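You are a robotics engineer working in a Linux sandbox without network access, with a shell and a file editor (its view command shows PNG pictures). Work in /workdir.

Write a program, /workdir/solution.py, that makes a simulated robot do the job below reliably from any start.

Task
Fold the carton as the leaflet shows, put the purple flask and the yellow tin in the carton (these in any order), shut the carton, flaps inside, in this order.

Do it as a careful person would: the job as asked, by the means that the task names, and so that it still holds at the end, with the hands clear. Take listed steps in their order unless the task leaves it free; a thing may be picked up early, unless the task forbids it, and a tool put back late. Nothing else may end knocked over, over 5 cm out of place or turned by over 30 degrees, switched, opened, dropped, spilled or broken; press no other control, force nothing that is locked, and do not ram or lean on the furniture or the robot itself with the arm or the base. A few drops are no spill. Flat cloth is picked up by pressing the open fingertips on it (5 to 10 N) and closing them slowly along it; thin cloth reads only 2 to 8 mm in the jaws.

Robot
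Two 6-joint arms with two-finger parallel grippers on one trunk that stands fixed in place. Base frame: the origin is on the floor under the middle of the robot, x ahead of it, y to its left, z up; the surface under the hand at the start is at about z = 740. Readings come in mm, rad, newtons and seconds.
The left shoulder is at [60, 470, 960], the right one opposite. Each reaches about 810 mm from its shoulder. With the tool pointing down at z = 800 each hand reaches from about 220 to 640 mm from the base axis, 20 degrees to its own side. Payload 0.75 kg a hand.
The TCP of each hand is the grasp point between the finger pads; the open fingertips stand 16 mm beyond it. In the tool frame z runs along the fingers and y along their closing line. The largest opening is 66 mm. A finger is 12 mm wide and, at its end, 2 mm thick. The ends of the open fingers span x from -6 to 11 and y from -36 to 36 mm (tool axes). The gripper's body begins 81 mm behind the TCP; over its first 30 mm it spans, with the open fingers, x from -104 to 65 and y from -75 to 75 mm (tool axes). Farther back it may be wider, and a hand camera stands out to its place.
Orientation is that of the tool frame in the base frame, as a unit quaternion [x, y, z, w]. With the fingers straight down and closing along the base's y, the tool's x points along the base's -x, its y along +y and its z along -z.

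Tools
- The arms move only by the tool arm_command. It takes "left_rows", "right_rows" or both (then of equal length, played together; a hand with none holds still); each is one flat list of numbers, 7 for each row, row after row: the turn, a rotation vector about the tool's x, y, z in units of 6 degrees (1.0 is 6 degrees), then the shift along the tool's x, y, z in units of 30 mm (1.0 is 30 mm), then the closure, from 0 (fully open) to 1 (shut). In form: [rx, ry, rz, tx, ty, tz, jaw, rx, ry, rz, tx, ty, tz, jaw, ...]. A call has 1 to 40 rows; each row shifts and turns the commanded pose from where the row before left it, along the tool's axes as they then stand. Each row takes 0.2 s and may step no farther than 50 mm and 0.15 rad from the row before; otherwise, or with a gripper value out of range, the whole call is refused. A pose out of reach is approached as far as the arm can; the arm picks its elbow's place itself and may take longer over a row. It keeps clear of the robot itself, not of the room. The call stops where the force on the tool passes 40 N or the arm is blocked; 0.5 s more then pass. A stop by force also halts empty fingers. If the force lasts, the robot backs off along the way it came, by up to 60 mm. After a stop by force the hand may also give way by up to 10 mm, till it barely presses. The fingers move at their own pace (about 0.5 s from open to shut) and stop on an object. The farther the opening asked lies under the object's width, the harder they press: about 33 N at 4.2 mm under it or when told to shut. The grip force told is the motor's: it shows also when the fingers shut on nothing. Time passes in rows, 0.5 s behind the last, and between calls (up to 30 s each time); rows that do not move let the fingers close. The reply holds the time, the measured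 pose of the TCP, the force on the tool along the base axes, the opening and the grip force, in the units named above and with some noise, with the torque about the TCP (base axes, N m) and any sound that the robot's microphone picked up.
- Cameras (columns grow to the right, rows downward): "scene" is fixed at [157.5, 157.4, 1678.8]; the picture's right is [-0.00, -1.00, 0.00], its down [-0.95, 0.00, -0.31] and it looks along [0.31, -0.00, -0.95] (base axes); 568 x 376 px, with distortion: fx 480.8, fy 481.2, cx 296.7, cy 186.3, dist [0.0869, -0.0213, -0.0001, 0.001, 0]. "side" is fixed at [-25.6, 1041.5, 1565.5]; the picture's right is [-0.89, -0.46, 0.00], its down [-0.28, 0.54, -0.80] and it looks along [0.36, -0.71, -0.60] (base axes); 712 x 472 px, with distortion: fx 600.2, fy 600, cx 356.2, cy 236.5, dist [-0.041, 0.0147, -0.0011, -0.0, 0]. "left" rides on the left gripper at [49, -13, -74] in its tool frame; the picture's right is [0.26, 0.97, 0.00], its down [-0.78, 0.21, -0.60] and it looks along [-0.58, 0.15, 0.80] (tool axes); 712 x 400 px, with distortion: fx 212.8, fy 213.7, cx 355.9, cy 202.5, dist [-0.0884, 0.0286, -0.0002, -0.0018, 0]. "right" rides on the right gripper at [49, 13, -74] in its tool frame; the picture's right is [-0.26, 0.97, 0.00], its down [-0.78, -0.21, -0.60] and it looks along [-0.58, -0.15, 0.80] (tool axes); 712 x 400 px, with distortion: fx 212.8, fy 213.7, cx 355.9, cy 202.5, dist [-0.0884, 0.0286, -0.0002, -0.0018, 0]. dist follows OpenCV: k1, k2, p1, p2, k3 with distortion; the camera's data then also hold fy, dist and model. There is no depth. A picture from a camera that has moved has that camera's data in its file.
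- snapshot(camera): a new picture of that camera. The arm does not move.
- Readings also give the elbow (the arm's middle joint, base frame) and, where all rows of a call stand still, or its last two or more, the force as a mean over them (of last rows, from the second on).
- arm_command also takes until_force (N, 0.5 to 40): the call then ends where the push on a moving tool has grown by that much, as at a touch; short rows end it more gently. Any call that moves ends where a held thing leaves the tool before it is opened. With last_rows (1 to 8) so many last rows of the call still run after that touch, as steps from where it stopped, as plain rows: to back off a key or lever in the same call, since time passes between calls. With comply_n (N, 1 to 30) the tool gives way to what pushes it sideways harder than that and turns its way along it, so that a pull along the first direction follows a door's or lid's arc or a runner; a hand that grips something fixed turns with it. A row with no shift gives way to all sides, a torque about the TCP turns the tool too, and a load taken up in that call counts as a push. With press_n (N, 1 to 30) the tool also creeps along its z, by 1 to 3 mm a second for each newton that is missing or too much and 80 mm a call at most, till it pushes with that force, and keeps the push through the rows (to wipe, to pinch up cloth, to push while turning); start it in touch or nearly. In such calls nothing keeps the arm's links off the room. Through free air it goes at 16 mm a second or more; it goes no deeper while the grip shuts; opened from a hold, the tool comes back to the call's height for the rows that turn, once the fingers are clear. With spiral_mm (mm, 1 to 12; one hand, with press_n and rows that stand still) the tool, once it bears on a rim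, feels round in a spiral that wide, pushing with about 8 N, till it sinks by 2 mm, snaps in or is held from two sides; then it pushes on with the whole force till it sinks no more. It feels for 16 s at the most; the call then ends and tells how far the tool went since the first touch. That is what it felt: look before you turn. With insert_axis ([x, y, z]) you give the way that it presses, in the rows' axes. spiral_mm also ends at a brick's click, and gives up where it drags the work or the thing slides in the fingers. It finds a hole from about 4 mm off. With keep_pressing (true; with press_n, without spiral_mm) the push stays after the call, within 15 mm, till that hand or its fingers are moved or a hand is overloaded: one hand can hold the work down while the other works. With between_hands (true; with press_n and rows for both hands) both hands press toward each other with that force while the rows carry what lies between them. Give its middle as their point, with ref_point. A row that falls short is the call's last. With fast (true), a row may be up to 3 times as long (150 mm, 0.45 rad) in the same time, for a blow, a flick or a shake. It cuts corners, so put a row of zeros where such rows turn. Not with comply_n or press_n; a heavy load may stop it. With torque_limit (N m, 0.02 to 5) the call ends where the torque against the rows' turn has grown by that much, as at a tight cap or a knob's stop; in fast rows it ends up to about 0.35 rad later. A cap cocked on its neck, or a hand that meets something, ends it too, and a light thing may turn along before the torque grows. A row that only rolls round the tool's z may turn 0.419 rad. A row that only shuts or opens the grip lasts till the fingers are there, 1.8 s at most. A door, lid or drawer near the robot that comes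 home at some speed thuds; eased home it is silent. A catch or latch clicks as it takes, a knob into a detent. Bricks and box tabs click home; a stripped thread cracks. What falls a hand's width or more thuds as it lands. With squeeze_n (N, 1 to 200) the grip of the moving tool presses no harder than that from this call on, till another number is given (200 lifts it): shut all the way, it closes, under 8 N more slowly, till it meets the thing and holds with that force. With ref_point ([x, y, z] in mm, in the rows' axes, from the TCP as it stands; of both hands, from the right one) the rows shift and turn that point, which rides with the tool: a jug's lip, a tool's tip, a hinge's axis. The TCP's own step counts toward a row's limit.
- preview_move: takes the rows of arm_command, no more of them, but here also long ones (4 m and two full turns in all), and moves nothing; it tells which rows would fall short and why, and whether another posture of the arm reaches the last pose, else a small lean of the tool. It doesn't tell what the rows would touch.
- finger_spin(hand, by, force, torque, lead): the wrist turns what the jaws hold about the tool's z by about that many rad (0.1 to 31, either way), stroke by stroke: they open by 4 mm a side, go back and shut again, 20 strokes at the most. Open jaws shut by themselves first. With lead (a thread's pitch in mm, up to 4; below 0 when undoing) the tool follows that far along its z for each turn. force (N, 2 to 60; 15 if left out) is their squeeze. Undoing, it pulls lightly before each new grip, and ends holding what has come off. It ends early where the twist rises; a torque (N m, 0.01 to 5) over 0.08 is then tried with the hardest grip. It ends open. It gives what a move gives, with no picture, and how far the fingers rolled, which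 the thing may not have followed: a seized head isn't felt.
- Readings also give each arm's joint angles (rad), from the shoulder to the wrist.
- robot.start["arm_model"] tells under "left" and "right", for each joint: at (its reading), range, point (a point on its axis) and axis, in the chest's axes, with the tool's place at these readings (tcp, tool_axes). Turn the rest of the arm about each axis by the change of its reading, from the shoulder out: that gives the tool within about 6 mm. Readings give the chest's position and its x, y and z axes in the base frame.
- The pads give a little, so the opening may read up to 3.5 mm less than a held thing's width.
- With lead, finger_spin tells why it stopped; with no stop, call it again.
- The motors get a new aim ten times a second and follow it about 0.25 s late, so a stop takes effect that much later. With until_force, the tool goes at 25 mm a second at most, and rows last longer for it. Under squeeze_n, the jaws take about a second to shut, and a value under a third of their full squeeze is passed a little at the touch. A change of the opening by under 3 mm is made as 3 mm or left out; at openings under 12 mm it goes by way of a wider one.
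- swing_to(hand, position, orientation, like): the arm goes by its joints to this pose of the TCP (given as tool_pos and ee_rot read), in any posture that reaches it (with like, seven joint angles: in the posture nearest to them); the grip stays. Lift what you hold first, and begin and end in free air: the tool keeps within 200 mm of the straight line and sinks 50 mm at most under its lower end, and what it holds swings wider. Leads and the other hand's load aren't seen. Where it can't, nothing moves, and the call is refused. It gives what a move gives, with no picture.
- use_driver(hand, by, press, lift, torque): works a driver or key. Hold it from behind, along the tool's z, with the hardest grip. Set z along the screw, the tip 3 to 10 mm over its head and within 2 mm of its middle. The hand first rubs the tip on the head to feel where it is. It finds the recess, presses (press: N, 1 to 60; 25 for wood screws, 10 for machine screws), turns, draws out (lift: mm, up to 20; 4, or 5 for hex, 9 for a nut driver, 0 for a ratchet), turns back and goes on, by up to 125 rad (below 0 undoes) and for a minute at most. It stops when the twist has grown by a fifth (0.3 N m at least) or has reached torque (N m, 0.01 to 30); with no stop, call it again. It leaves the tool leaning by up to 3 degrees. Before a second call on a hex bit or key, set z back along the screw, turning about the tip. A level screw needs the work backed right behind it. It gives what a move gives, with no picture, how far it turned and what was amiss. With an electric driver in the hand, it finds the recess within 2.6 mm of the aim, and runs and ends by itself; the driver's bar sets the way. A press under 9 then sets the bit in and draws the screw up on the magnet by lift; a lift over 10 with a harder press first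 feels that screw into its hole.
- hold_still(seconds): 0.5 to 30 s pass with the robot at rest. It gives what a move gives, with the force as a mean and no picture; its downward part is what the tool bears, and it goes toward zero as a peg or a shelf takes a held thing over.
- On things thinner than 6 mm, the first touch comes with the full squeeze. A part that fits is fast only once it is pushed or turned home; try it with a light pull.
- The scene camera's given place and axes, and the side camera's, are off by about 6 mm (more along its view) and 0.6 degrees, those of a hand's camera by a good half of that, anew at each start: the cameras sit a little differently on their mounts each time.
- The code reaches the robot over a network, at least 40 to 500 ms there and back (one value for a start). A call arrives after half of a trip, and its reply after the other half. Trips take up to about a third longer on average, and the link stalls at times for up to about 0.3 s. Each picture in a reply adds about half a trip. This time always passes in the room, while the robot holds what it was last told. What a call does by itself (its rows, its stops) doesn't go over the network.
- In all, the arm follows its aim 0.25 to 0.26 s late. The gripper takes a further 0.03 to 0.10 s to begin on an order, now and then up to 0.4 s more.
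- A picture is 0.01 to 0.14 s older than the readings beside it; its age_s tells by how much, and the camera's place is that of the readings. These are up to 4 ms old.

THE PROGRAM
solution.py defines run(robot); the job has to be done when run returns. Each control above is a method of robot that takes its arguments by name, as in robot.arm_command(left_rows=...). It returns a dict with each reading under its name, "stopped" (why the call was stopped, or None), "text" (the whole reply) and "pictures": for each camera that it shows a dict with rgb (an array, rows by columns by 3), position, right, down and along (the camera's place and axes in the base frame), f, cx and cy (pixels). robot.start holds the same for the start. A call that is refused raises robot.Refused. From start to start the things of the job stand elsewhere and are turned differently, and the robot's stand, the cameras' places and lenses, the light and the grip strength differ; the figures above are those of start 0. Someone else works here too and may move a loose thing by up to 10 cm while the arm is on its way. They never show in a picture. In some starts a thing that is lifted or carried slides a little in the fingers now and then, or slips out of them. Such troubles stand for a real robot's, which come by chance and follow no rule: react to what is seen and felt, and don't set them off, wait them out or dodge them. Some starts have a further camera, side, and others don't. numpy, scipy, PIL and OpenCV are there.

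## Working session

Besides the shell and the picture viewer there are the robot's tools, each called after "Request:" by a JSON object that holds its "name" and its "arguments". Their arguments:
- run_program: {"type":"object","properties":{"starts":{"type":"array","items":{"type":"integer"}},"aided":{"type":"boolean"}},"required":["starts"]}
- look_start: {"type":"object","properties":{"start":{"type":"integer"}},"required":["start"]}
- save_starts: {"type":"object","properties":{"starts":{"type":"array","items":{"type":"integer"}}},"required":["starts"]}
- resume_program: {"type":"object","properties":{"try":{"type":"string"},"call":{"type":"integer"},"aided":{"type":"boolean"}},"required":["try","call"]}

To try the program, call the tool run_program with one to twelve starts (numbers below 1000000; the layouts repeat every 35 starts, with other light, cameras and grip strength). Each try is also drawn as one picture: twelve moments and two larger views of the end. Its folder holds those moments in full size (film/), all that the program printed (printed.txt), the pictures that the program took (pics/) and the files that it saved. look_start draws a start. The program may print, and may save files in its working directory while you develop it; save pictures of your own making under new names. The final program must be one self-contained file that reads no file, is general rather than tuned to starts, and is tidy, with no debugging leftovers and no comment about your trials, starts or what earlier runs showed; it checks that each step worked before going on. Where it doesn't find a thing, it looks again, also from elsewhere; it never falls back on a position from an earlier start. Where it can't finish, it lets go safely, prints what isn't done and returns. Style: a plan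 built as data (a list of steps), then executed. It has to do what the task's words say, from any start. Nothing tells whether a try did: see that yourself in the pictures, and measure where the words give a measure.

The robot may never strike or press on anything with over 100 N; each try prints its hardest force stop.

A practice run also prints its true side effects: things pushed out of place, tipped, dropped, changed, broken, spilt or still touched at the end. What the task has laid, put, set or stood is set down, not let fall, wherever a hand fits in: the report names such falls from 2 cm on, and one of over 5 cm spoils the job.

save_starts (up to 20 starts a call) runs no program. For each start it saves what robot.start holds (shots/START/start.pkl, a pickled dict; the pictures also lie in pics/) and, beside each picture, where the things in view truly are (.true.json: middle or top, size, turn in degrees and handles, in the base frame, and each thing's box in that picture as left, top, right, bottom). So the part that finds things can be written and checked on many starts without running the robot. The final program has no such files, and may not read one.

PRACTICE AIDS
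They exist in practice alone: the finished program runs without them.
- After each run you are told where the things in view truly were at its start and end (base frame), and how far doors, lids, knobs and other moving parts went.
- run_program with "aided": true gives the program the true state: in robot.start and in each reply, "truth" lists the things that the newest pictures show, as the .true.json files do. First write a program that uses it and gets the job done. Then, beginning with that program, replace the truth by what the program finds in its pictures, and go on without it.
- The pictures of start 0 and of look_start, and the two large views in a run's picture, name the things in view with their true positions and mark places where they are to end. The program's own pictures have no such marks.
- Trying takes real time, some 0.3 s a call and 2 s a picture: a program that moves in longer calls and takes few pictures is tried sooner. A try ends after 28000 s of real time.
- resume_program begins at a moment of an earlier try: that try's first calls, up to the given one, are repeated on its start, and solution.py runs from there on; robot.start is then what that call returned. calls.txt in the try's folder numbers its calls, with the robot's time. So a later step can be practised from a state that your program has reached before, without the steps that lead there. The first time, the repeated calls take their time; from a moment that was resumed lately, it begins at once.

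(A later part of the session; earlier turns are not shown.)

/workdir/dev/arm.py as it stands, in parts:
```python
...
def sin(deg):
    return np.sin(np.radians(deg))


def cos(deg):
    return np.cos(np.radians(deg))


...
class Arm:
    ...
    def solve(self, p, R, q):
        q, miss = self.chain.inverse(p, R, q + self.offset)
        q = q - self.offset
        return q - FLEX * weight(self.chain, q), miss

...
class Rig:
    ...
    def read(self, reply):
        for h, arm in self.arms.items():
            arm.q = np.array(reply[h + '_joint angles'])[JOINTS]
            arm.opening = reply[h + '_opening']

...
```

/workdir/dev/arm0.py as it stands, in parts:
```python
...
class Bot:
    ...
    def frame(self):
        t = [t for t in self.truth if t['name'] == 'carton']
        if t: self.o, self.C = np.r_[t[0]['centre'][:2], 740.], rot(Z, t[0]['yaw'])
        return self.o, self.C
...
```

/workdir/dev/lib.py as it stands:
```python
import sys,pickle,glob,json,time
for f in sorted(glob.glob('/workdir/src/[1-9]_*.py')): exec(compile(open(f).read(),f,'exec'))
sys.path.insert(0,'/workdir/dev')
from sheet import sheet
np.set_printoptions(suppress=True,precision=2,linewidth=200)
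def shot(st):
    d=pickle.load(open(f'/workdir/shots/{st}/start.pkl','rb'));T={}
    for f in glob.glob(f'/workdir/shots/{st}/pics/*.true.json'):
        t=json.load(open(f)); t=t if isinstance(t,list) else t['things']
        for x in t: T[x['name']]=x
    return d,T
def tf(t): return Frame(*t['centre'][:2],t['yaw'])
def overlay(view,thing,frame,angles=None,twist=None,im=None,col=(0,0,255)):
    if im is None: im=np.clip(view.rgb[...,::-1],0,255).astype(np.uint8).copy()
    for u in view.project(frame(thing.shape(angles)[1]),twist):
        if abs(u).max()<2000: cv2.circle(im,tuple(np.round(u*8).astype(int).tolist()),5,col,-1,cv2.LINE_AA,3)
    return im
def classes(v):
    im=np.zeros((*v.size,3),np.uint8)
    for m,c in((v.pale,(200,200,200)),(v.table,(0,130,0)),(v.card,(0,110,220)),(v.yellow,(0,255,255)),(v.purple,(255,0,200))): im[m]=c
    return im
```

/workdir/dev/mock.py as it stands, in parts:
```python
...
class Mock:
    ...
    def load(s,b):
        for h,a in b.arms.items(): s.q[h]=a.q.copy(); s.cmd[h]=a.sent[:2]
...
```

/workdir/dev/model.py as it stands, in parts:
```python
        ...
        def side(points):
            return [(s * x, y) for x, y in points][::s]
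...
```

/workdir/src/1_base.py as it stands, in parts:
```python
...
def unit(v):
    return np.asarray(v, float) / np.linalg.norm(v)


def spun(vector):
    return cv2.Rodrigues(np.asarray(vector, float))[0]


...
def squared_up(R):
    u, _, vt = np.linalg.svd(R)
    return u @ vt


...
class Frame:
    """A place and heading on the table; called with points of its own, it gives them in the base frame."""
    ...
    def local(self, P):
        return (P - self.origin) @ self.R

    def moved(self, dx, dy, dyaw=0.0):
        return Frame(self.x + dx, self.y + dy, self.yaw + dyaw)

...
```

```bash
cd /workdir/src && cat > 4_arm.py <<'EOF'


# ---------------------------------------------------------------- the arms

HANDS = ('left', 'right')
JOINTS = [0, 1, 3, 4, 5, 6]
OPENING = 66.0
TIP = np.array([2.5, 0, 16])
FINGER = np.array([(x, y, z) for z, xs, ys in ((16, (-3, 8), (0, 2)), (-50, (-15, 22), (-3, 38)), (-75, (-25, 22), (-5, 45)))
                   for x in xs for y in ys], float)

# Per joint: stiffness (N m/rad), sag under the arm's weight (rad/N m), the friction's dead band (rad, and rad/N m),
# the give that the readings miss (rad/N m) and the load's share in turning the friction round.
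STIFF = np.array([150, 265, 240, 55, 90, 15.])
SAG = np.array([0, 2.4, 1.5, 5, 2, 0]) / 1000
BAND = np.array([3, 8, 4, 3, 4.6, 3.8]) / 1000
BAND_LOAD = np.array([0, 1.2, 1, 0, 0, 0]) / 1000
FLEX = np.radians([0, -.025, .06, .1, .05, 0])
GIVE = np.array([1, 1, 1.5, 2, 2, 2]) / 1000


def attitude(toward, tilt, camera):
    """The tool leans by tilt from straight down, its fingers toward one way, its camera on another side."""
    z = unit(toward) * sin(tilt) - Z * cos(tilt)
    x = unit(camera - z * np.dot(camera, z))
    return np.column_stack([x, np.cross(z, x), z])


def fingertip(R, way, gap=OPENING):
    """The inner edge of the end of that finger which lies toward way, in the tool's frame."""
    return TIP + np.sign(R[:, 1] @ way) * gap / 2 * Y


class Chain:
    """An arm's kinematics."""

    def __init__(self, model, chest):
        self.at = np.array(model['at'])[JOINTS]
        self.range = np.array(model['range'])[JOINTS]
        self.point = np.array(model['point'])[JOINTS] + chest
        self.axis = np.array([unit(model['axis'][j]) for j in JOINTS])
        self.tcp = np.array(model['tcp']) + chest
        self.R = squared_up(np.array(model['tool_axes']).T)

    def forward(self, q):
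        """The tool's place and axes, its Jacobian and a point of each joint."""
        R, t, points, axes = np.eye(3), np.zeros(3), np.empty((6, 3)), np.empty((6, 3))
        for j in range(6):
            points[j], axes[j] = R @ self.point[j] + t, R @ self.axis[j]
            R = R @ spun(self.axis[j] * (q[j] - self.at[j]))
            t = points[j] - R @ self.point[j]
        p = R @ self.tcp + t
        return p, R @ self.R, np.vstack([np.cross(axes, p - points).T, axes.T]), points

    def inverse(self, p, R, q):
        scale = np.array([1, 1, 1, 200, 200, 200.])
        for _ in range(60):
            p1, R1, J, _ = self.forward(q)
            miss = np.r_[p - p1, cv2.Rodrigues(R @ R1.T)[0].ravel()] * scale
            if np.linalg.norm(miss) < .02:
                break
            J = J * scale[:, None]
            step = np.linalg.solve(J.T @ J + 20 * np.eye(6), J.T @ miss)
            q = np.clip(q + step / max(1, np.abs(step).max() / .3), *self.range.T)
        return q, np.linalg.norm(miss)

    def weight(self, q):
        """The torques (N m) that the arm's own weight puts on its joints."""
        _, R, J, points = self.forward(q)
        shoulder, elbow, wrist = points[[1, 2, 4]]
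        places = np.array([shoulder, shoulder + .74 * (elbow - shoulder), elbow + .35 * (wrist - elbow),
                           elbow + .84 * (wrist - elbow), wrist + R[:, 2] * 47, wrist + R[:, 2] * 95 - R[:, 0] * 12])
        masses = np.array([0, .8, .79, .32, .41, .75])[:, None]
        moment = np.cumsum((masses * places)[::-1], 0)[::-1] - np.cumsum(masses[::-1], 0)[::-1] * points
        return -9.81e-3 * (J[3] * moment[:, 1] - J[4] * moment[:, 0])
EOF
cat > /workdir/tmp/t.py <<'EOF'
exec(open('/workdir/dev/lib.py').read())
d0,_=shot(0);CH={h:Chain(d0['arm_model'][h],np.array([0,0,960.])) for h in HANDS}
def bundle(D,guess,sq,extra=False):
    sig=np.r_[np.tile(np.r_[np.radians([1.2,.8,.8,2.5,1.2,2.5]),[3.5]*3,[.006]*3],2),15,15,1.5]
    for e in D:
        p,R,J,_=CH[e['h']].forward(e['q']);J=np.vstack([J[:3]+np.cross(J[3:].T,R@e['mp']).T,J[3:]]);e['J']=J
        e['W']=np.linalg.inv(np.linalg.cholesky(e['cov']*.3+J*sq**2@J.T+np.diag([.2]*3+[.001]*3)**2))
    def err(x,e):
        y=x[:12] if e['h']=='left' else x[12:24];f=guess.moved(*x[24:])
        p,R=CH[e['h']].forward(e['q']+y[:6]+FLEX*e['g'])[:2]
        return np.r_[p+R@(e['mp']+y[6:9])-f(e['p']),cv2.Rodrigues(R@(spun(y[9:])@e['mR']).T@e['R']@f.R.T)[0].ravel()]
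    r=least_squares(lambda z:np.concatenate([e['W']@err(z*sig,e) for e in D]+[z]),np.zeros(27),loss='soft_l1',f_scale=2)
    return r.x*sig,np.sqrt(np.diag(np.linalg.inv(r.jac.T@r.jac)))*sig,err
rng=np.random.default_rng(0)
for st,D in pickle.load(open('/workdir/tmp/pnp.pkl','rb')):
    D=[e for e in D if e['agreed']>50 and e['denied']<.1*e['agreed']]
    for e in D:
        ch=CH[e['h']];e['q']=np.array(e['r'][e['h']+'_joint angles'])[JOINTS];e['g']=ch.weight(e['q']);p,R=ch.forward(e['q'])[:2];e['mp']=R.T@(e['p0']-p);e['mR']=e['R0']@R
    guess=Frame(*D[0]['t']);sq=np.radians([.1,.1,.1,.3,.2,.8])
    t0=time.time();x,sd,err=bundle(D,guess,sq);print(st,len(D),'frame err',x[24:]+[8,-8,1],sd[24:],'%.1fs'%(time.time()-t0))
    for k,h in enumerate(HANDS):
        E=np.array([np.linalg.solve(e['J'],err(x,e)) for e in D if e['h']==h]);E2=np.array([err(x,e) for e in D if e['h']==h])
        print('  ',h,np.degrees(x[k*12:k*12+6]),'mount',x[k*12+6:k*12+9],'sd',sd[k*12+6:k*12+9],'joint res',np.degrees(1.48*np.median(abs(E),0)),'pos',1.48*np.median(abs(E2[:,:3]),0))
    for n in(6,10):
        out=[]
        for _ in range(4):
            S=[e for h in HANDS for e in rng.permutation([e for e in D if e['h']==h])[:n]];y,_,_=bundle(S,guess,sq)
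            for e in D:
                k=12*(e['h']=='right');tips=[guess.moved(*v[24:]).local((lambda p,R,*_:p+R@TIP)(*CH[e['h']].forward(e['q']+v[k:k+6]))) for v in(x,y)];out.append(tips[0]-tips[1])
        print('   subset',n,np.sqrt((np.array(out)**2).mean(0)))
EOF
python3 /workdir/tmp/t.py
```

```text
4 41 frame err [ 2.47 -5.31  0.3 ] [0.9  0.76 0.11] 2.2s
   left [-0.54  1.04 -1.42  2.    0.41  0.93] mount [ 2.17 -0.14 -1.04] sd [0.45 0.52 0.69] joint res [0.29 0.3  0.51 0.47 0.44 0.55] pos [1.29 1.03 1.07]
   right [ 0.61  0.57 -0.22 -2.98 -0.43  3.29] mount [-1.35  3.47 -5.89] sd [0.46 0.58 0.84] joint res [0.18 0.24 0.53 0.31 0.6  0.35] pos [1.53 1.04 1.13]
   subset 6 [0.97 0.8  1.02]
   subset 10 [0.33 0.44 0.82]
19 40 frame err [-2.6  -3.6   0.26] [0.74 0.78 0.1 ] 1.6s
   left [-1.45  0.02  0.02  3.84  1.19 -2.51] mount [-6.39  4.78  5.02] sd [0.4  0.45 0.6 ] joint res [0.27 0.3  0.33 0.51 0.32 0.74] pos [2.14 1.09 1.01]
   right [ 0.16  0.29  0.31  0.39 -0.08 -1.25] mount [-5.16 -4.35  2.02] sd [0.58 0.62 0.78] joint res [0.33 0.3  0.48 0.31 0.33 0.76] pos [2.27 1.47 0.62]
   subset 6 [1.12 1.2  0.97]
   subset 10 [0.51 0.49 0.44]
12 41 frame err [2.29 0.15 0.64] [0.83 0.77 0.1 ] 1.8s
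   left [ 0.47  0.33 -0.27 -2.43  0.07  2.23] mount [ 0.49 -0.91 -2.17] sd [0.46 0.48 0.71] joint res [0.31 0.21 0.25 0.69 0.4  0.82] pos [1.29 0.96 0.82]
   right [ 1.91  0.29 -0.4  -4.07 -1.9   0.32] mount [ 1.6   2.6  -3.75] sd [0.43 0.5  0.92] joint res [0.1  0.19 0.46 0.14 0.37 0.15] pos [1.2  0.71 0.63]
   subset 6 [0.52 0.78 1.11]
   subset 10 [0.28 0.34 0.86]
7 43 frame err [ 0.51 -5.94 -0.43] [0.93 0.75 0.12] 2.7s
   left [ 0.72  0.54 -0.73 -1.28 -0.24  2.46] mount [-3.14 -0.56  4.2 ] sd [0.47 0.47 0.57] joint res [0.25 0.3  0.55 0.51 0.5  0.57] pos [1.85 1.56 0.71]
   right [-0.13  0.99 -1.42 -0.35  0.98 -1.71] mount [-7.95 -1.47  5.44] sd [0.44 0.58 0.88] joint res [0.27 0.79 1.78 0.35 1.11 0.63] pos [1.67 2.23 0.67]
   subset 6 [1.3  1.   1.51]
   subset 10 [1.09 1.31 0.92]
```

```bash
cd /workdir; ls; ls src dev tmp | head -150; wc -l src/* dev/*.py
```

```text
dev
pics
runs
shots
solution.py
src
start0
tmp
dev:
arm.py
arm0.py
b.sh
base0.py
cam.py
devkit.py
e1.py
e2.py
e3.py
e4.py
e5.py
e6.py
fing.py
fit0.py
fit1.py
fit2.py
fit3.py
fit4.py
fit5.py
fit6.py
fit7.py
hist.py
kin.py
lay.py
lib.py
mock.py
model.py
off.py
s1.py
s2.py
s_lid.py
s_tuck.py
sheet.py
steps.py
t1.py

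src:
1_base.py
2_things.py
3_vision.py
4_arm.py

tmp:
a.py
cal.pkl
chk.py
col.py
fing.pkl
leaf.png
mock
pnp.pkl
pnp.py
r.py
res.pkl
s.png
scenes0.png
scenes1.png
sides.png
t.py
    78 src/1_base.py
    93 src/2_things.py
   185 src/3_vision.py
    75 src/4_arm.py
   203 dev/arm.py
   126 dev/arm0.py
    75 dev/base0.py
    30 dev/cam.py
    38 dev/devkit.py
    20 dev/e1.py
    25 dev/e2.py
    26 dev/e3.py
    19 dev/e4.py
    26 dev/e5.py
    24 dev/e6.py
    14 dev/fing.py
   101 dev/fit0.py
    35 dev/fit1.py
    19 dev/fit2.py
    28 dev/fit3.py
    14 dev/fit4.py
    31 dev/fit5.py
    20 dev/fit6.py
    10 dev/fit7.py
     6 dev/hist.py
    56 dev/kin.py
    22 dev/lay.py
    21 dev/lib.py
    39 dev/mock.py
    40 dev/model.py
    17 dev/off.py
    32 dev/s1.py
    39 dev/s2.py
    58 dev/s_lid.py
    32 dev/s_tuck.py
    25 dev/sheet.py
   286 dev/steps.py
    24 dev/t1.py
  2012 total
```

```bash
cd /workdir; cat src/1_base.py src/2_things.py
```

```text
"""Folds a mailer carton, puts the purple flask and the yellow tin in it and shuts it.

Lengths are in mm, forces in N and angles in degrees, but for the joints' (rad). In the carton's own frame the
origin lies under the middle of its floor, Y points to the lid and X across, away from the robot.
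"""
import math
import re
from collections import namedtuple

import cv2
import numpy as np
from scipy.optimize import least_squares
from scipy.spatial.transform import Rotation as Rot

X, Y, Z = np.eye(3)
TABLE = 740.0


class Trouble(Exception):
    """A step did not go as it should."""


# ---------------------------------------------------------------- geometry

def sin(angle):
    return np.sin(np.radians(angle))


def cos(angle):
    return np.cos(np.radians(angle))


def unit(v):
    return np.asarray(v, float) / np.linalg.norm(v)


def spun(vector):
    return cv2.Rodrigues(np.asarray(vector, float))[0]


def rot(axis, angle):
    return spun(unit(axis) * math.radians(angle))


def rotvec(R):
    return Rot.from_matrix(R).as_rotvec()


def squared_up(R):
    u, _, vt = np.linalg.svd(R)
    return u @ vt


def wrapped(angle):
    return (angle + 180) % 360 - 180


class Frame:
    """A place and heading on the table; called with points of its own, it gives them in the base frame."""

    def __init__(self, x, y, yaw=0.0):
        self.x, self.y, self.yaw = x, y, wrapped(yaw)
        self.origin, self.R = np.array([x, y, TABLE]), rot(Z, yaw)

    def __call__(self, *P):
        return self.origin + np.array(P[0] if len(P) == 1 else P, float) @ self.R.T

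    def local(self, P):
        return (P - self.origin) @ self.R

    def moved(self, dx, dy, dyaw=0.0):
        return Frame(self.x + dx, self.y + dy, self.yaw + dyaw)

    def toward(self, other, share):
        return self.moved(*share * np.array([other.x - self.x, other.y - self.y, wrapped(other.yaw - self.yaw)]))

    def off(self, other):
        return math.hypot(other.x - self.x, other.y - self.y), abs(wrapped(other.yaw - self.yaw))


# ---------------------------------------------------------------- the things' shapes

THICK = 2.8
HALF = THICK / 2

# An upright prism, hinged on its parent at a crease through point, from which it extends along way.
Part = namedtuple('Part', 'outline parent point way low high', defaults=(None, None, None, 0.0, THICK))


def mirrored(*half):
    return list(half) + [(-x, y) for x, y in reversed(half)]


def blank():
    parts = {
        'base': Part(mirrored((81.5, -74), (81.5, 74))),
        'front': Part(mirrored((81.5, -112), (81.5, -74)), 'base', -74 * Y, -Y),
        'top': Part(mirrored((79, -119), (79, -112)), 'front', -112 * Y, -Y),
        'inner': Part(mirrored((28, -154), (29, -157.5), (61, -157.5), (62, -154), (76, -154), (78.5, -119)),
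                      'top', -119 * Y, -Y),
        'back': Part(mirrored((81.5, 74), (81.5, 112)), 'base', 74 * Y, Y),
        'lid': Part(mirrored((77, 112), (77, 250)), 'back', 112 * Y, Y),
        'flap': Part(mirrored((73, 250), (61, 280)), 'lid', 250 * Y, Y),
    }
    for s, where in ((1, 'far'), (-1, 'near')):
        def flipped(*points):
            return [(s * x, y) for x, y in points]
        side = where + ' side'
        parts[side] = Part(flipped((81.5, -71), (119.5, -71), (119.5, 71), (81.5, 71)), 'base', 81.5 * s * X, s * X)
        parts[where + ' front ear'] = Part(
            flipped((84.5, -118.5), (107.5, -118.5), (118, -99), (118, -71), (84.5, -71)), side, -71 * Y, -Y)
        parts[where + ' back ear'] = Part(
            flipped((84.5, 117), (107.5, 117), (118, 98), (118, 71), (84.5, 71)), side, 71 * Y, Y)
        parts[where + ' wing'] = Part(
            flipped((77, 119), (85, 122.5), (92, 129), (99, 139), (106.5, 153), (106.5, 231), (77, 244)),
            'lid', 77 * s * X, s * X)
    return parts


FLASK = {'body': Part(mirrored((18, -31), (21, -28), (21, 27), (17, 31)), high=26),
         'cap': Part(mirrored((9, 31), (9, 56)), low=6, high=20)}
TIN = {'body': Part([(26.5 * cos(a), 26.5 * sin(a)) for a in range(0, 360, 15)], high=26)}


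class Thing:
    """Hinged prisms with a place on the table, their outlines kept as close-set points."""

    def __init__(self, name, parts):
        self.name, self.parts = name, parts
        self.frame, self.angles = None, dict.fromkeys(parts, 0.0)
        rows = []
        for k, part in enumerate(parts.values()):
            corners = np.array(part.outline, float)
            for a, b in zip(corners, np.roll(corners, -1, 0)):
                n = max(1, round(np.linalg.norm(b - a) / 4))
                rows += [(k, i > 0 or n == 1, *a + (b - a) * i / n, *unit(b - a), part.low, part.high) for i in range(n)]
        rows = np.array(rows)
        self.owner, self.plain = rows[:, 0].astype(int), rows[:, 1] > 0
        self.flat = np.array([rows[:, [2, 3, 6]], rows[:, [2, 3, 7]], np.c_[rows[:, 2:4] + rows[:, 4:6], rows[:, 6]]])

    def borne_by(self, *names):
        """Tells for each point whether it moves with one of these hinges."""
        names = set(names)
        for name, part in self.parts.items():
            if part.parent in names:
                names.add(name)
        return np.array([name in names for name in self.parts])[self.owner]

    def shape(self, angles=None):
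        """The points of the lower faces, of the upper faces and a step along the outline, in the thing's frame."""
        angles, placed = {**self.angles, **(angles or {})}, {}
        for name, part in self.parts.items():
            R, t = placed.get(part.parent, (np.eye(3), np.zeros(3)))
            if part.parent:
                T = spun(math.radians(angles[name]) * np.array([part.way[1], -part.way[0], 0]))
                pivot = part.point + HALF * Z
                R, t = R @ T, t + R @ (pivot - T @ pivot)
            placed[name] = R, t
        R, t = (np.array(v)[self.owner] for v in zip(*placed.values()))
        return np.einsum('nij,knj->kni', R, self.flat) + t

    def draw(self, uv, size, chosen=None):
        """The mask of the parts whose lower and upper outlines lie at these pixels."""
        mask = np.zeros(size, np.uint8)
        for k, part in enumerate(self.parts.values()):
            own = self.owner == k
            if chosen is None or chosen[own][0]:
                for s in np.linspace(0, 1, 2 + int((part.high - part.low) / 6)):
                    outline = np.clip(uv[0, own] * (1 - s) + uv[1, own] * s, -3000, 3000)
                    cv2.fillPoly(mask, [np.round(outline * 8).astype(np.int32)], 1, shift=3)
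        return mask
```

```bash
cd /workdir; cat src/3_vision.py src/4_arm.py
```

```text
# ---------------------------------------------------------------- pictures

class Map:
    """A grid over the table; rows run along the base's x, columns along its y."""

    def __init__(self, x, y, pitch):
        self.corner, self.pitch = np.array([x[0], y[0]]), pitch
        self.x, self.y = np.meshgrid(np.arange(*x, pitch), np.arange(*y, pitch), indexing='ij')
        self.size = self.x.shape

    def points(self, height=0.0):
        return np.stack([self.x, self.y, np.full(self.size, TABLE + height)], -1)

    def cells(self, P):
        return ((P[..., :2] - self.corner) / self.pitch)[..., ::-1]


def sample(image, uv):
    uv = np.asarray(uv, np.float32)
    shape, uv = uv.shape[:-1], uv.reshape(-1, uv.shape[-2], 2)
    values = cv2.remap(image.astype(np.float32, copy=False), uv[..., 0], uv[..., 1], cv2.INTER_LINEAR)
    return values.reshape(shape + image.shape[2:])


def grown(mask, cells):
    return cv2.dilate(mask.astype(np.uint8), cv2.getStructuringElement(cv2.MORPH_ELLIPSE, (2 * cells + 1,) * 2))


class View:
    """A picture with its camera (R's rows: right, down, along) and its colours, judged against the table's."""

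    def __init__(self, picture, pose=None, fingers=()):
        self.p, self.R = pose or self.given(picture)
        self.focus = np.array([picture['f'], picture.get('fy', picture['f'])])
        self.middle = np.array([picture['cx'], picture['cy']])
        self.dist = np.array(picture.get('dist', np.zeros(5)), float)
        self.rgb = cv2.GaussianBlur(np.asarray(picture['rgb'], np.float32), (0, 0), .7) + 3
        self.size = self.rgb.shape[:2]
        logs = np.log(self.rgb)
        tones = np.dstack([logs[..., 0] - logs[..., 1], logs[..., 2] - logs[..., 1], logs[..., 1]])
        red, blue, light = np.moveaxis(tones - self.table_tone(tones), 2, 0)
        hidden = np.zeros(self.size, np.uint8)
        for finger in fingers:
            cv2.fillConvexPoly(hidden, cv2.convexHull(self.project(finger).astype(np.int32)), 1)
        light = self.light = np.where((grown(hidden, 12) > 0) & (light < -.35), -9, light)
        self.table = (red < .12) & (blue > -.3) & (blue < .3 + .2 * light) & (light > -1.2) & (self.rgb[..., 0] < 238)
        self.card = (red > .16) & (blue < -.03) & (blue > -.3 - red) & (light > -1.2)
        self.yellow = ~self.table & (blue < -.03 - red) & ((red < .45) | (blue < -1)) & (light > -1.2)
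        self.purple = (red + blue > .42) & (blue > .03) & (blue < red + .05) & (abs(light + 3) < 2.8)
        self.pale = ~self.table & ~self.card & (light > -.3)

    @staticmethod
    def given(picture):
        axes = np.array([picture['right'], picture['down'], picture['along']], float)
        return np.array(picture['position'], float), squared_up(axes)

    def table_tone(self, tones):
        """The table and the card make two peaks in redness, a known way apart."""
        seen = sample(tones, self.project(Map((230, 570), (-130, 340), 4).points())).reshape(-1, 3)
        seen = seen[seen[:, 2] > 4.3]
        trial = np.arange(-.3, .04, .01)
        near = [np.exp(-((seen[:, :1] - trial - lead) / .04) ** 2).sum(0) for lead in (0, .32)]
        best = trial[np.argmax(np.sqrt(near[0]) + .6 * np.sqrt(near[1]))]
        table = seen[abs(seen[:, 0] - best) < .05]
        return np.median(table, 0) if len(table) > 30 else np.array([best if len(seen) > 30 else -.15, -.16, 5])

    def project(self, P, twist=None):
        p, R = (self.p, self.R) if twist is None else self.twisted(twist)
        c = (P - p) @ R.T
        xy = c[..., :2] / np.maximum(c[..., 2:], np.linalg.norm(c[..., :2], axis=-1, keepdims=True) / 3 + 1e-6)
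        x, y = xy[..., 0], xy[..., 1]
        k1, k2, p1, p2, k3 = self.dist
        r2 = x * x + y * y
        s = np.minimum(r2, 4.5)
        gain = 1 + s * (k1 + s * (k2 + s * k3))
        return self.middle + self.focus * np.stack([x * gain + 2 * p1 * x * y + p2 * (r2 + 2 * x * x),
                                                    y * gain + 2 * p2 * x * y + p1 * (r2 + 2 * y * y)], -1)

    def twisted(self, twist):
        return self.p + twist[:3], self.R @ spun(twist[3:]).T

    def matter(self, thing):
        """How much each pixel speaks for being part of the thing, from -1 to 1."""
        if thing.name == 'carton':
            return self.card.astype(np.float32) - self.table
        if thing.name == 'yellow tin':
            votes = np.select([self.yellow, self.table | self.purple, self.card, self.pale], [1, -1, -.6, .6], -.2)
        else:
            votes = np.select([self.purple, self.table, self.yellow, self.card, self.pale], [1, -1, 0, -.6, .7], .1)
        return votes.astype(np.float32)


def search(view, thing, guess, span, turns):
    """The frame within span of the guess whose silhouette best covers the thing's colours, and how well (to 1)."""
    shape = thing.shape()[:2]
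    radius = np.linalg.norm(shape[..., :2], axis=-1).max() + 20
    pitch, level = max(1.5, radius / 80), shape[..., 2].mean()
    wide = Map((guess.x - radius - span, guess.x + radius + span), (guess.y - radius - span, guess.y + radius + span), pitch)
    own = Map((guess.x - radius, guess.x + radius), (guess.y - radius, guess.y + radius), pitch)
    matter = sample(view.matter(thing), view.project(wide.points(level)))
    found = []
    for turn in turns:
        rays = guess.moved(0, 0, turn)(shape) - view.p
        mask = thing.draw(own.cells(view.p + rays * (TABLE + level - view.p[2]) / np.minimum(rays[..., 2:], -5)), own.size)
        rim = grown(mask, 7) - grown(mask, 1)
        stencil = (.6 * mask / max(mask.sum(), 1) - .4 * rim / max(rim.sum(), 1)).astype(np.float32)
        _, score, _, (column, row) = cv2.minMaxLoc(cv2.matchTemplate(matter, stencil, cv2.TM_CCORR))
        found.append((score, guess.moved(row * pitch - span, column * pitch - span, turn)))
    score, frame = max(found, key=lambda pair: pair[0])
    return frame, score


Fit = namedtuple('Fit', 'frame angles twist information agreed denied')


def fit(view, thing, frame, angles, camera_doubt, frame_doubt, angle_doubts, ignored=(), steps=(2, 1, 1, .5)):
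    """Draws the thing's silhouette onto its border with the table, by moving camera, thing and hinges.

    Each may move as far as its doubt: a matrix that makes the camera's twist, the others' standard deviations.
    """
    hinges, n = list(angle_doubts), camera_doubt.shape[1]
    used = thing.plain & ~thing.borne_by(*ignored)
    matter = view.matter(thing)
    inside = matter > 0 if thing.name == 'carton' else ~view.table
    layers = np.dstack([inside, view.table, view.rgb]).astype(np.float32)

    def state(x):
        bent = {h: angles[h] + angle_doubts[h] * v for h, v in zip(hinges, x[n + 3:])}
        return frame.moved(*x[n:n + 3] * frame_doubt), {**angles, **bent}, camera_doubt @ x[:n]

    def pixels(x):
        place, bent, twist = state(x)
        return view.project(place(thing.shape(bent)), twist)

    x = np.zeros(n + 3 + len(hinges))
    for step in steps:
        uv = pixels(x)
        face, index, normal = silhouette(view, thing, uv, used)
        if len(index) < 8:
            return Fit(frame, angles, np.zeros(6), np.eye(len(x)), 0, 0)
        at = uv[face, index]
        miss, found = border(layers, at, normal, step)
        slopes = np.array([((pixels(x + .01 * d)[face, index] - at) * normal).sum(1) / .01 for d in np.eye(len(x))]).T
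        change, noise = np.zeros(len(x)), max(1.5 * step, .7)
        for scale in (6, 3, 1.5, 1, 1):
            weight = found / (1 + ((slopes @ change - miss) / noise / scale) ** 2) / (2 * noise) ** 2
            information = slopes.T * weight @ slopes + np.eye(len(x))
            change = np.linalg.solve(information, slopes.T @ (weight * miss) - x)
        x += change
    agreed = found & (abs(slopes @ change - miss) < 1.5)
    denied = (sample(matter, at - 4 * normal) < -.5) | (sample(matter, at + 4 * normal) > .5)
    return Fit(*state(x), information, agreed.sum(), (denied & ~agreed).sum())


def silhouette(view, thing, uv, used):
    """The outline points that border on the background: their face, their number and the way out of the thing."""
    along = uv[2] - uv[0]
    across = along[:, ::-1] * [1, -1] / (np.linalg.norm(along, axis=1, keepdims=True) + 1e-9)
    index, normal = np.tile(np.arange(len(across)), 2), np.r_[across, -across]
    face = (((uv[1] - uv[0])[index] * normal).sum(1) > 0).astype(int)
    at, mask = uv[face, index], thing.draw(uv, view.size)
    keep = used[index] & (at > 3).all(1) & (at < np.array(view.size[::-1]) - 4).all(1)
    keep &= sample(mask, at + 2.5 * normal) + sample(mask, at + 5 * normal) < .1
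    return face[keep], index[keep], normal[keep]


def border(layers, at, normal, step, count=11):
    """How far along each normal the thing's colour gives way to the table's, and whether it does."""
    lag = max(1, round(2 / step))
    k = np.arange(-count - lag - 1, count + lag + 2)
    profile = sample(layers, at[:, None] + normal[:, None] * (k * step)[:, None])
    inside, table, rgb = profile[..., 0], profile[..., 1], profile[..., 2:]

    def shifted(values, by):
        return values[:, lag + 1 + by:lag + 2 + by + 2 * count]
    gate = (shifted(inside, -lag) + shifted(inside, -lag - 1) > 1.2) & (shifted(table, lag) + shifted(table, lag + 1) > 1.2)
    rise = np.linalg.norm(shifted(rgb, 1) - shifted(rgb, -1), axis=2)
    turning = .3 + np.maximum(shifted(table, lag // 2 + 1) - shifted(table, -(lag // 2) - 1), 0)
    score = gate * rise * turning * np.exp(-.5 * np.linspace(-1, 1, 2 * count + 1) ** 2)
    best, rows = np.clip(score.argmax(1), 1, 2 * count - 1), np.arange(len(at))
    a, b, c = (rise[rows, best + d] for d in (-1, 0, 1))
    fine = np.clip(.5 * (a - c) / np.minimum(a - 2 * b + c, -1e-6), -1, 1)
    return (best - count + fine) * step, score[rows, best] > 0


# ---------------------------------------------------------------- the arms

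HANDS = ('left', 'right')
JOINTS = [0, 1, 3, 4, 5, 6]
OPENING = 66.0
TIP = np.array([2.5, 0, 16])
FINGER = np.array([(x, y, z) for z, xs, ys in ((16, (-3, 8), (0, 2)), (-50, (-15, 22), (-3, 38)), (-75, (-25, 22), (-5, 45)))
                   for x in xs for y in ys], float)

# Per joint: stiffness (N m/rad), sag under the arm's weight (rad/N m), the friction's dead band (rad, and rad/N m),
# the give that the readings miss (rad/N m) and the load's share in turning the friction round.
STIFF = np.array([150, 265, 240, 55, 90, 15.])
SAG = np.array([0, 2.4, 1.5, 5, 2, 0]) / 1000
BAND = np.array([3, 8, 4, 3, 4.6, 3.8]) / 1000
BAND_LOAD = np.array([0, 1.2, 1, 0, 0, 0]) / 1000
FLEX = np.radians([0, -.025, .06, .1, .05, 0])
GIVE = np.array([1, 1, 1.5, 2, 2, 2]) / 1000


def attitude(toward, tilt, camera):
    """The tool leans by tilt from straight down, its fingers toward one way, its camera on another side."""
    z = unit(toward) * sin(tilt) - Z * cos(tilt)
    x = unit(camera - z * np.dot(camera, z))
    return np.column_stack([x, np.cross(z, x), z])


def fingertip(R, way, gap=OPENING):
    """The inner edge of the end of that finger which lies toward way, in the tool's frame."""
    return TIP + np.sign(R[:, 1] @ way) * gap / 2 * Y


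class Chain:
    """An arm's kinematics."""

    def __init__(self, model, chest):
        self.at = np.array(model['at'])[JOINTS]
        self.range = np.array(model['range'])[JOINTS]
        self.point = np.array(model['point'])[JOINTS] + chest
        self.axis = np.array([unit(model['axis'][j]) for j in JOINTS])
        self.tcp = np.array(model['tcp']) + chest
        self.R = squared_up(np.array(model['tool_axes']).T)

    def forward(self, q):
        """The tool's place and axes, its Jacobian and a point of each joint."""
        R, t, points, axes = np.eye(3), np.zeros(3), np.empty((6, 3)), np.empty((6, 3))
        for j in range(6):
            points[j], axes[j] = R @ self.point[j] + t, R @ self.axis[j]
            R = R @ spun(self.axis[j] * (q[j] - self.at[j]))
            t = points[j] - R @ self.point[j]
        p = R @ self.tcp + t
        return p, R @ self.R, np.vstack([np.cross(axes, p - points).T, axes.T]), points

    def inverse(self, p, R, q):
        scale = np.array([1, 1, 1, 200, 200, 200.])
        for _ in range(60):
            p1, R1, J, _ = self.forward(q)
            miss = np.r_[p - p1, cv2.Rodrigues(R @ R1.T)[0].ravel()] * scale
            if np.linalg.norm(miss) < .02:
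                break
            J = J * scale[:, None]
            step = np.linalg.solve(J.T @ J + 20 * np.eye(6), J.T @ miss)
            q = np.clip(q + step / max(1, np.abs(step).max() / .3), *self.range.T)
        return q, np.linalg.norm(miss)

    def weight(self, q):
        """The torques (N m) that the arm's own weight puts on its joints."""
        _, R, J, points = self.forward(q)
        shoulder, elbow, wrist = points[[1, 2, 4]]
        places = np.array([shoulder, shoulder + .74 * (elbow - shoulder), elbow + .35 * (wrist - elbow),
                           elbow + .84 * (wrist - elbow), wrist + R[:, 2] * 47, wrist + R[:, 2] * 95 - R[:, 0] * 12])
        masses = np.array([0, .8, .79, .32, .41, .75])[:, None]
        moment = np.cumsum((masses * places)[::-1], 0)[::-1] - np.cumsum(masses[::-1], 0)[::-1] * points
        return -9.81e-3 * (J[3] * moment[:, 1] - J[4] * moment[:, 0])
```

```bash
cd /workdir; cat dev/arm.py
```

```text
HANDS = ('left', 'right')
X, Y, Z = np.eye(3)
STIFF = np.array([150, 265, 240, 55, 90, 15.])
SAG = np.array([0, 2.4, 1.5, 5, 2, 0]) / 1000
BAND = np.array([3, 8, 4, 3, 4.6, 3.8]) / 1000
BAND_LOAD = np.array([0, 1.2, 1, 0, 0, 0]) / 1000
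FLEX = np.radians([0, -.025, .06, .1, .05, 0])
GIVE = np.array([1, 1, 1.5, 2, 2, 2]) / 1000
OPENING = 66.0


class Trouble(Exception):
    """A step did not go as it should."""


def sin(deg):
    return np.sin(np.radians(deg))


def cos(deg):
    return np.cos(np.radians(deg))


def rot(axis, deg):
    return turn(axis, math.radians(deg))


def attitude(toward, tilt, camera):
    """The tool leans by tilt from straight down, its fingers toward one way, its camera on another side."""
    z = unit(toward) * sin(tilt) - Z * cos(tilt)
    x = unit(camera - z * np.dot(camera, z))
    return np.column_stack([x, np.cross(z, x), z])


def weight(chain, q):
    """The torques (N m) that the arm's own weight puts on its joints."""
    _, R, J, points = chain.forward(q, True)
    shoulder, elbow, wrist = points[[1, 2, 4]]
    places = np.array([shoulder, shoulder + .74 * (elbow - shoulder), elbow + .35 * (wrist - elbow),
                       elbow + .84 * (wrist - elbow), wrist + R[:, 2] * 47, wrist + R[:, 2] * 95 - R[:, 0] * 12])
    masses = np.array([0, .8, .79, .32, .41, .75])[:, None]
    moment = np.cumsum((masses * places)[::-1], 0)[::-1] - np.cumsum(masses[::-1], 0)[::-1] * points
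    return -9.81e-3 * (J[3] * moment[:, 1] - J[4] * moment[:, 0])


class Arm:
    """Turns wishes for a point of the tool (place, force) into rows, allowing for sag, friction and give."""

    def __init__(self, name, chain):
        self.name, self.chain = name, chain
        self.side = 1 if name == 'left' else -1
        self.offset, self.way, self.wrench, self.load = np.zeros((4, 6))
        self.tip = np.array([2.5, 0, 16])
        self.gap, self.clench = OPENING, OPENING
        self.rows = []

    def pose(self, q=None):
        q = self.q if q is None else q
        return self.chain.forward(q + self.offset + FLEX * weight(self.chain, q))

    def where(self):
        p, R = self.pose()
        return p + R @ (self.tip * [1, self.opening / max(self.gap, 1), 1])

    def wish(self):
        p, R = self.pose(self.aim)
        return p + R @ self.tip

    def solve(self, p, R, q):
        q, miss = self.chain.inverse(p, R, q + self.offset)
        q = q - self.offset
        return q - FLEX * weight(self.chain, q), miss

    def posture(self, p, R):
        way = p - 200 * R[:, 2] - self.chain.point[1]
        waist = -self.side * math.atan2(way[1], way[0])
        found = [self.solve(p, R, np.array([waist, .5, 1.5, a, .9, b])) for a in (-.8, .8) for b in (-1.5, 1.5)]
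        found = [q for q, miss in found if miss < 1 and q[4] > 0]
        if not found:
            raise Trouble(f'the {self.name} hand cannot reach {p.round()}')
        return min(found, key=lambda q: abs(q[3]) + .3 * abs(q[5]))

    def jaw(self):
        return np.clip(1 - min(self.gap, self.clench) / OPENING, 0, 1)

    def row(self, q, gap, wrench):
        _, R, J, _ = self.chain.forward(q, True)
        g = weight(self.chain, q)
        load = J.T @ np.r_[wrench[:3] / 1000, wrench[3:] + np.cross(R @ self.tip, wrench[:3]) / 1000]
        self.way = np.clip(self.way + (q - self.aim + GIVE * (load - self.load)) / .0007, -1, 1)
        self.aim, self.gap, self.wrench, self.load = q, gap, wrench, load
        p1, R1 = self.chain.forward(q - SAG * g + (BAND + BAND_LOAD * np.abs(g)) * self.way + self.load / STIFF)
        p0, R0, _ = self.rows[-1] if self.rows else self.sent
        spin = rotvec(R0.T @ R1)
        n = int(max(np.linalg.norm(spin) / .145, np.linalg.norm(p1 - p0) / 48)) + 1
        for s in np.arange(1, n + 1) / n:
            self.rows.append((p0 + (p1 - p0) * s, R0 @ Rot.from_rotvec(spin * s).as_matrix(), self.jaw()))

    def to(self, P=None, R=None, tip=None, gap=None, force=None, twist=0.0, step=20, rows=1):
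        """Queues a straight move of the tool's point tip to P, the force on the work changing evenly."""
        p0, R0 = self.pose(self.aim)
        tip0, gap0, wrench0 = self.tip, self.gap, self.wrench
        gap = gap0 if gap is None else gap
        if tip is None:
            tip = tip0 * [1, (gap + 1e-6) / (gap0 + 1e-6), 1]
        else:
            tip0 = np.array(tip, float) * [1, (gap0 + 1e-6) / (gap + 1e-6), 1]
        P0 = p0 + R0 @ tip0
        P, R = P0 if P is None else P, R0 if R is None else R
        wrench = wrench0 if force is None else np.r_[force, 0, 0, twist]
        spin = rotvec(R0.T @ R)
        n = math.ceil(max(rows, np.linalg.norm(P - P0) / step, np.linalg.norm(spin) / .08,
                          np.linalg.norm(wrench - wrench0) / 4) - 1e-6)
        for s in np.arange(1, n + 1) / n:
            Rk = R0 @ Rot.from_rotvec(spin * s).as_matrix()
            self.tip = tip0 + (tip - tip0) * s
            q, miss = self.solve(P0 + (P - P0) * s - Rk @ self.tip, Rk, self.aim)
            if miss > 1:
                raise Trouble(f'the {self.name} hand cannot reach {P.round()}')
            self.row(q, gap0 + (gap - gap0) * s, wrench0 + (wrench - wrench0) * s)

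    def swing(self, P, R, tip, gap):
        """Queues a move through free air along which the joints turn evenly."""
        self.tip = np.array(tip, float)
        q0, q1 = self.aim, self.posture(P - R @ self.tip, R)
        n = math.ceil(max(1, np.abs((q1 - q0) / [.06, .06, .08, .12, .12, .12]).max()))
        for s in np.arange(1, n + 1) / n:
            self.row(q0 + (q1 - q0) * s, gap, np.zeros(6))

    def wait(self, rows):
        self.rows += [(*(self.rows[-1] if self.rows else self.sent)[:2], self.jaw())] * rows

    def encode(self, rows):
        flat = []
        for p, R, jaw in rows:
            p0, R0, _ = self.sent
            flat += [*np.degrees(rotvec(R0.T @ R)) / 6, *R0.T @ (p - p0) / 30, jaw]
            self.sent = p, R, jaw
        return [float(v) for v in flat]

    def felt(self):
        """The force that the tool's point puts on the work, from how far the joints have given way."""
        _, R, J, _ = self.chain.forward(self.q, True)
        J = (J[:3] + np.cross(J[3:].T, R @ self.tip).T) / 1000
        doubt = np.array([.3, .7, .5, .15, .2, .1])
        return np.linalg.lstsq(J.T / doubt[:, None], (STIFF * (self.aim - self.q) + self.load) / doubt, rcond=None)[0]


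class Rig:
    """Both arms and the link to the robot."""

    def __init__(self, robot, start):
        self.robot = robot
        chest = np.array(start['chest position'])
        self.arms = {h: Arm(h, Chain(start['arm_model'][h], chest)) for h in HANDS}
        self.read(start)

    def read(self, reply):
        for h, arm in self.arms.items():
            arm.q = np.array(reply[h + '_joint angles'])[JOINTS]
            arm.opening = reply[h + '_opening']

    def anchor(self, arm, rise=0.0):
        """Makes the robot's commanded pose a known one, close to where the hand is."""
        p, R = arm.chain.forward(arm.q)
        arm.aim, _ = arm.chain.inverse(p + rise * Z, R, arm.q)
        arm.sent, arm.rows = (*arm.chain.forward(arm.aim), 0), []
        arm.way, arm.wrench, arm.load = np.zeros((3, 6))
        self.read(self.robot.swing_to(hand=arm.name, position=arm.sent[0].tolist(),
                                      orientation=Rot.from_matrix(arm.sent[1]).as_quat().tolist(),
                                      like=np.insert(arm.aim, 2, 0).tolist()))

    def align(self):
        n = max(len(arm.rows) for arm in self.arms.values())
        for arm in self.arms.values():
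            arm.wait(n - len(arm.rows))
        return n

    def play(self, **options):
        """Sends the queued rows. Card that gives way in the jaws stops a call; the rest is then sent again."""
        moving = [arm for arm in self.arms.values() if arm.rows]
        n, first = self.align(), 0
        rows = {arm: arm.rows for arm in moving}
        for arm in self.arms.values():
            arm.rows = []
        for _ in range(n // 40 + 8):
            if first >= n:
                return
            reply = self.robot.arm_command(
                **{arm.name + '_rows': arm.encode(rows[arm][first:first + 40]) for arm in rows}, **options)
            self.read(reply)
            if 'left the tool' in (reply['stopped'] or ''):
                first += max(int(re.search(r'row (\d+)', reply['text'])[1]) - 2, 0)
                for arm in rows:
                    arm.sent = (np.array(reply[arm.name + '_tool_pos']), Rot.from_quat(reply[arm.name + '_ee_rot']).as_matrix(), 0)
            elif reply['stopped'] or 'out of reach' in reply['text']:
                break
            else:
                first += 40
        raise Trouble(f"a move was cut short: {reply['stopped'] or 'out of reach'}")

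    def pause(self, seconds):
        self.read(self.robot.hold_still(seconds=seconds))
```

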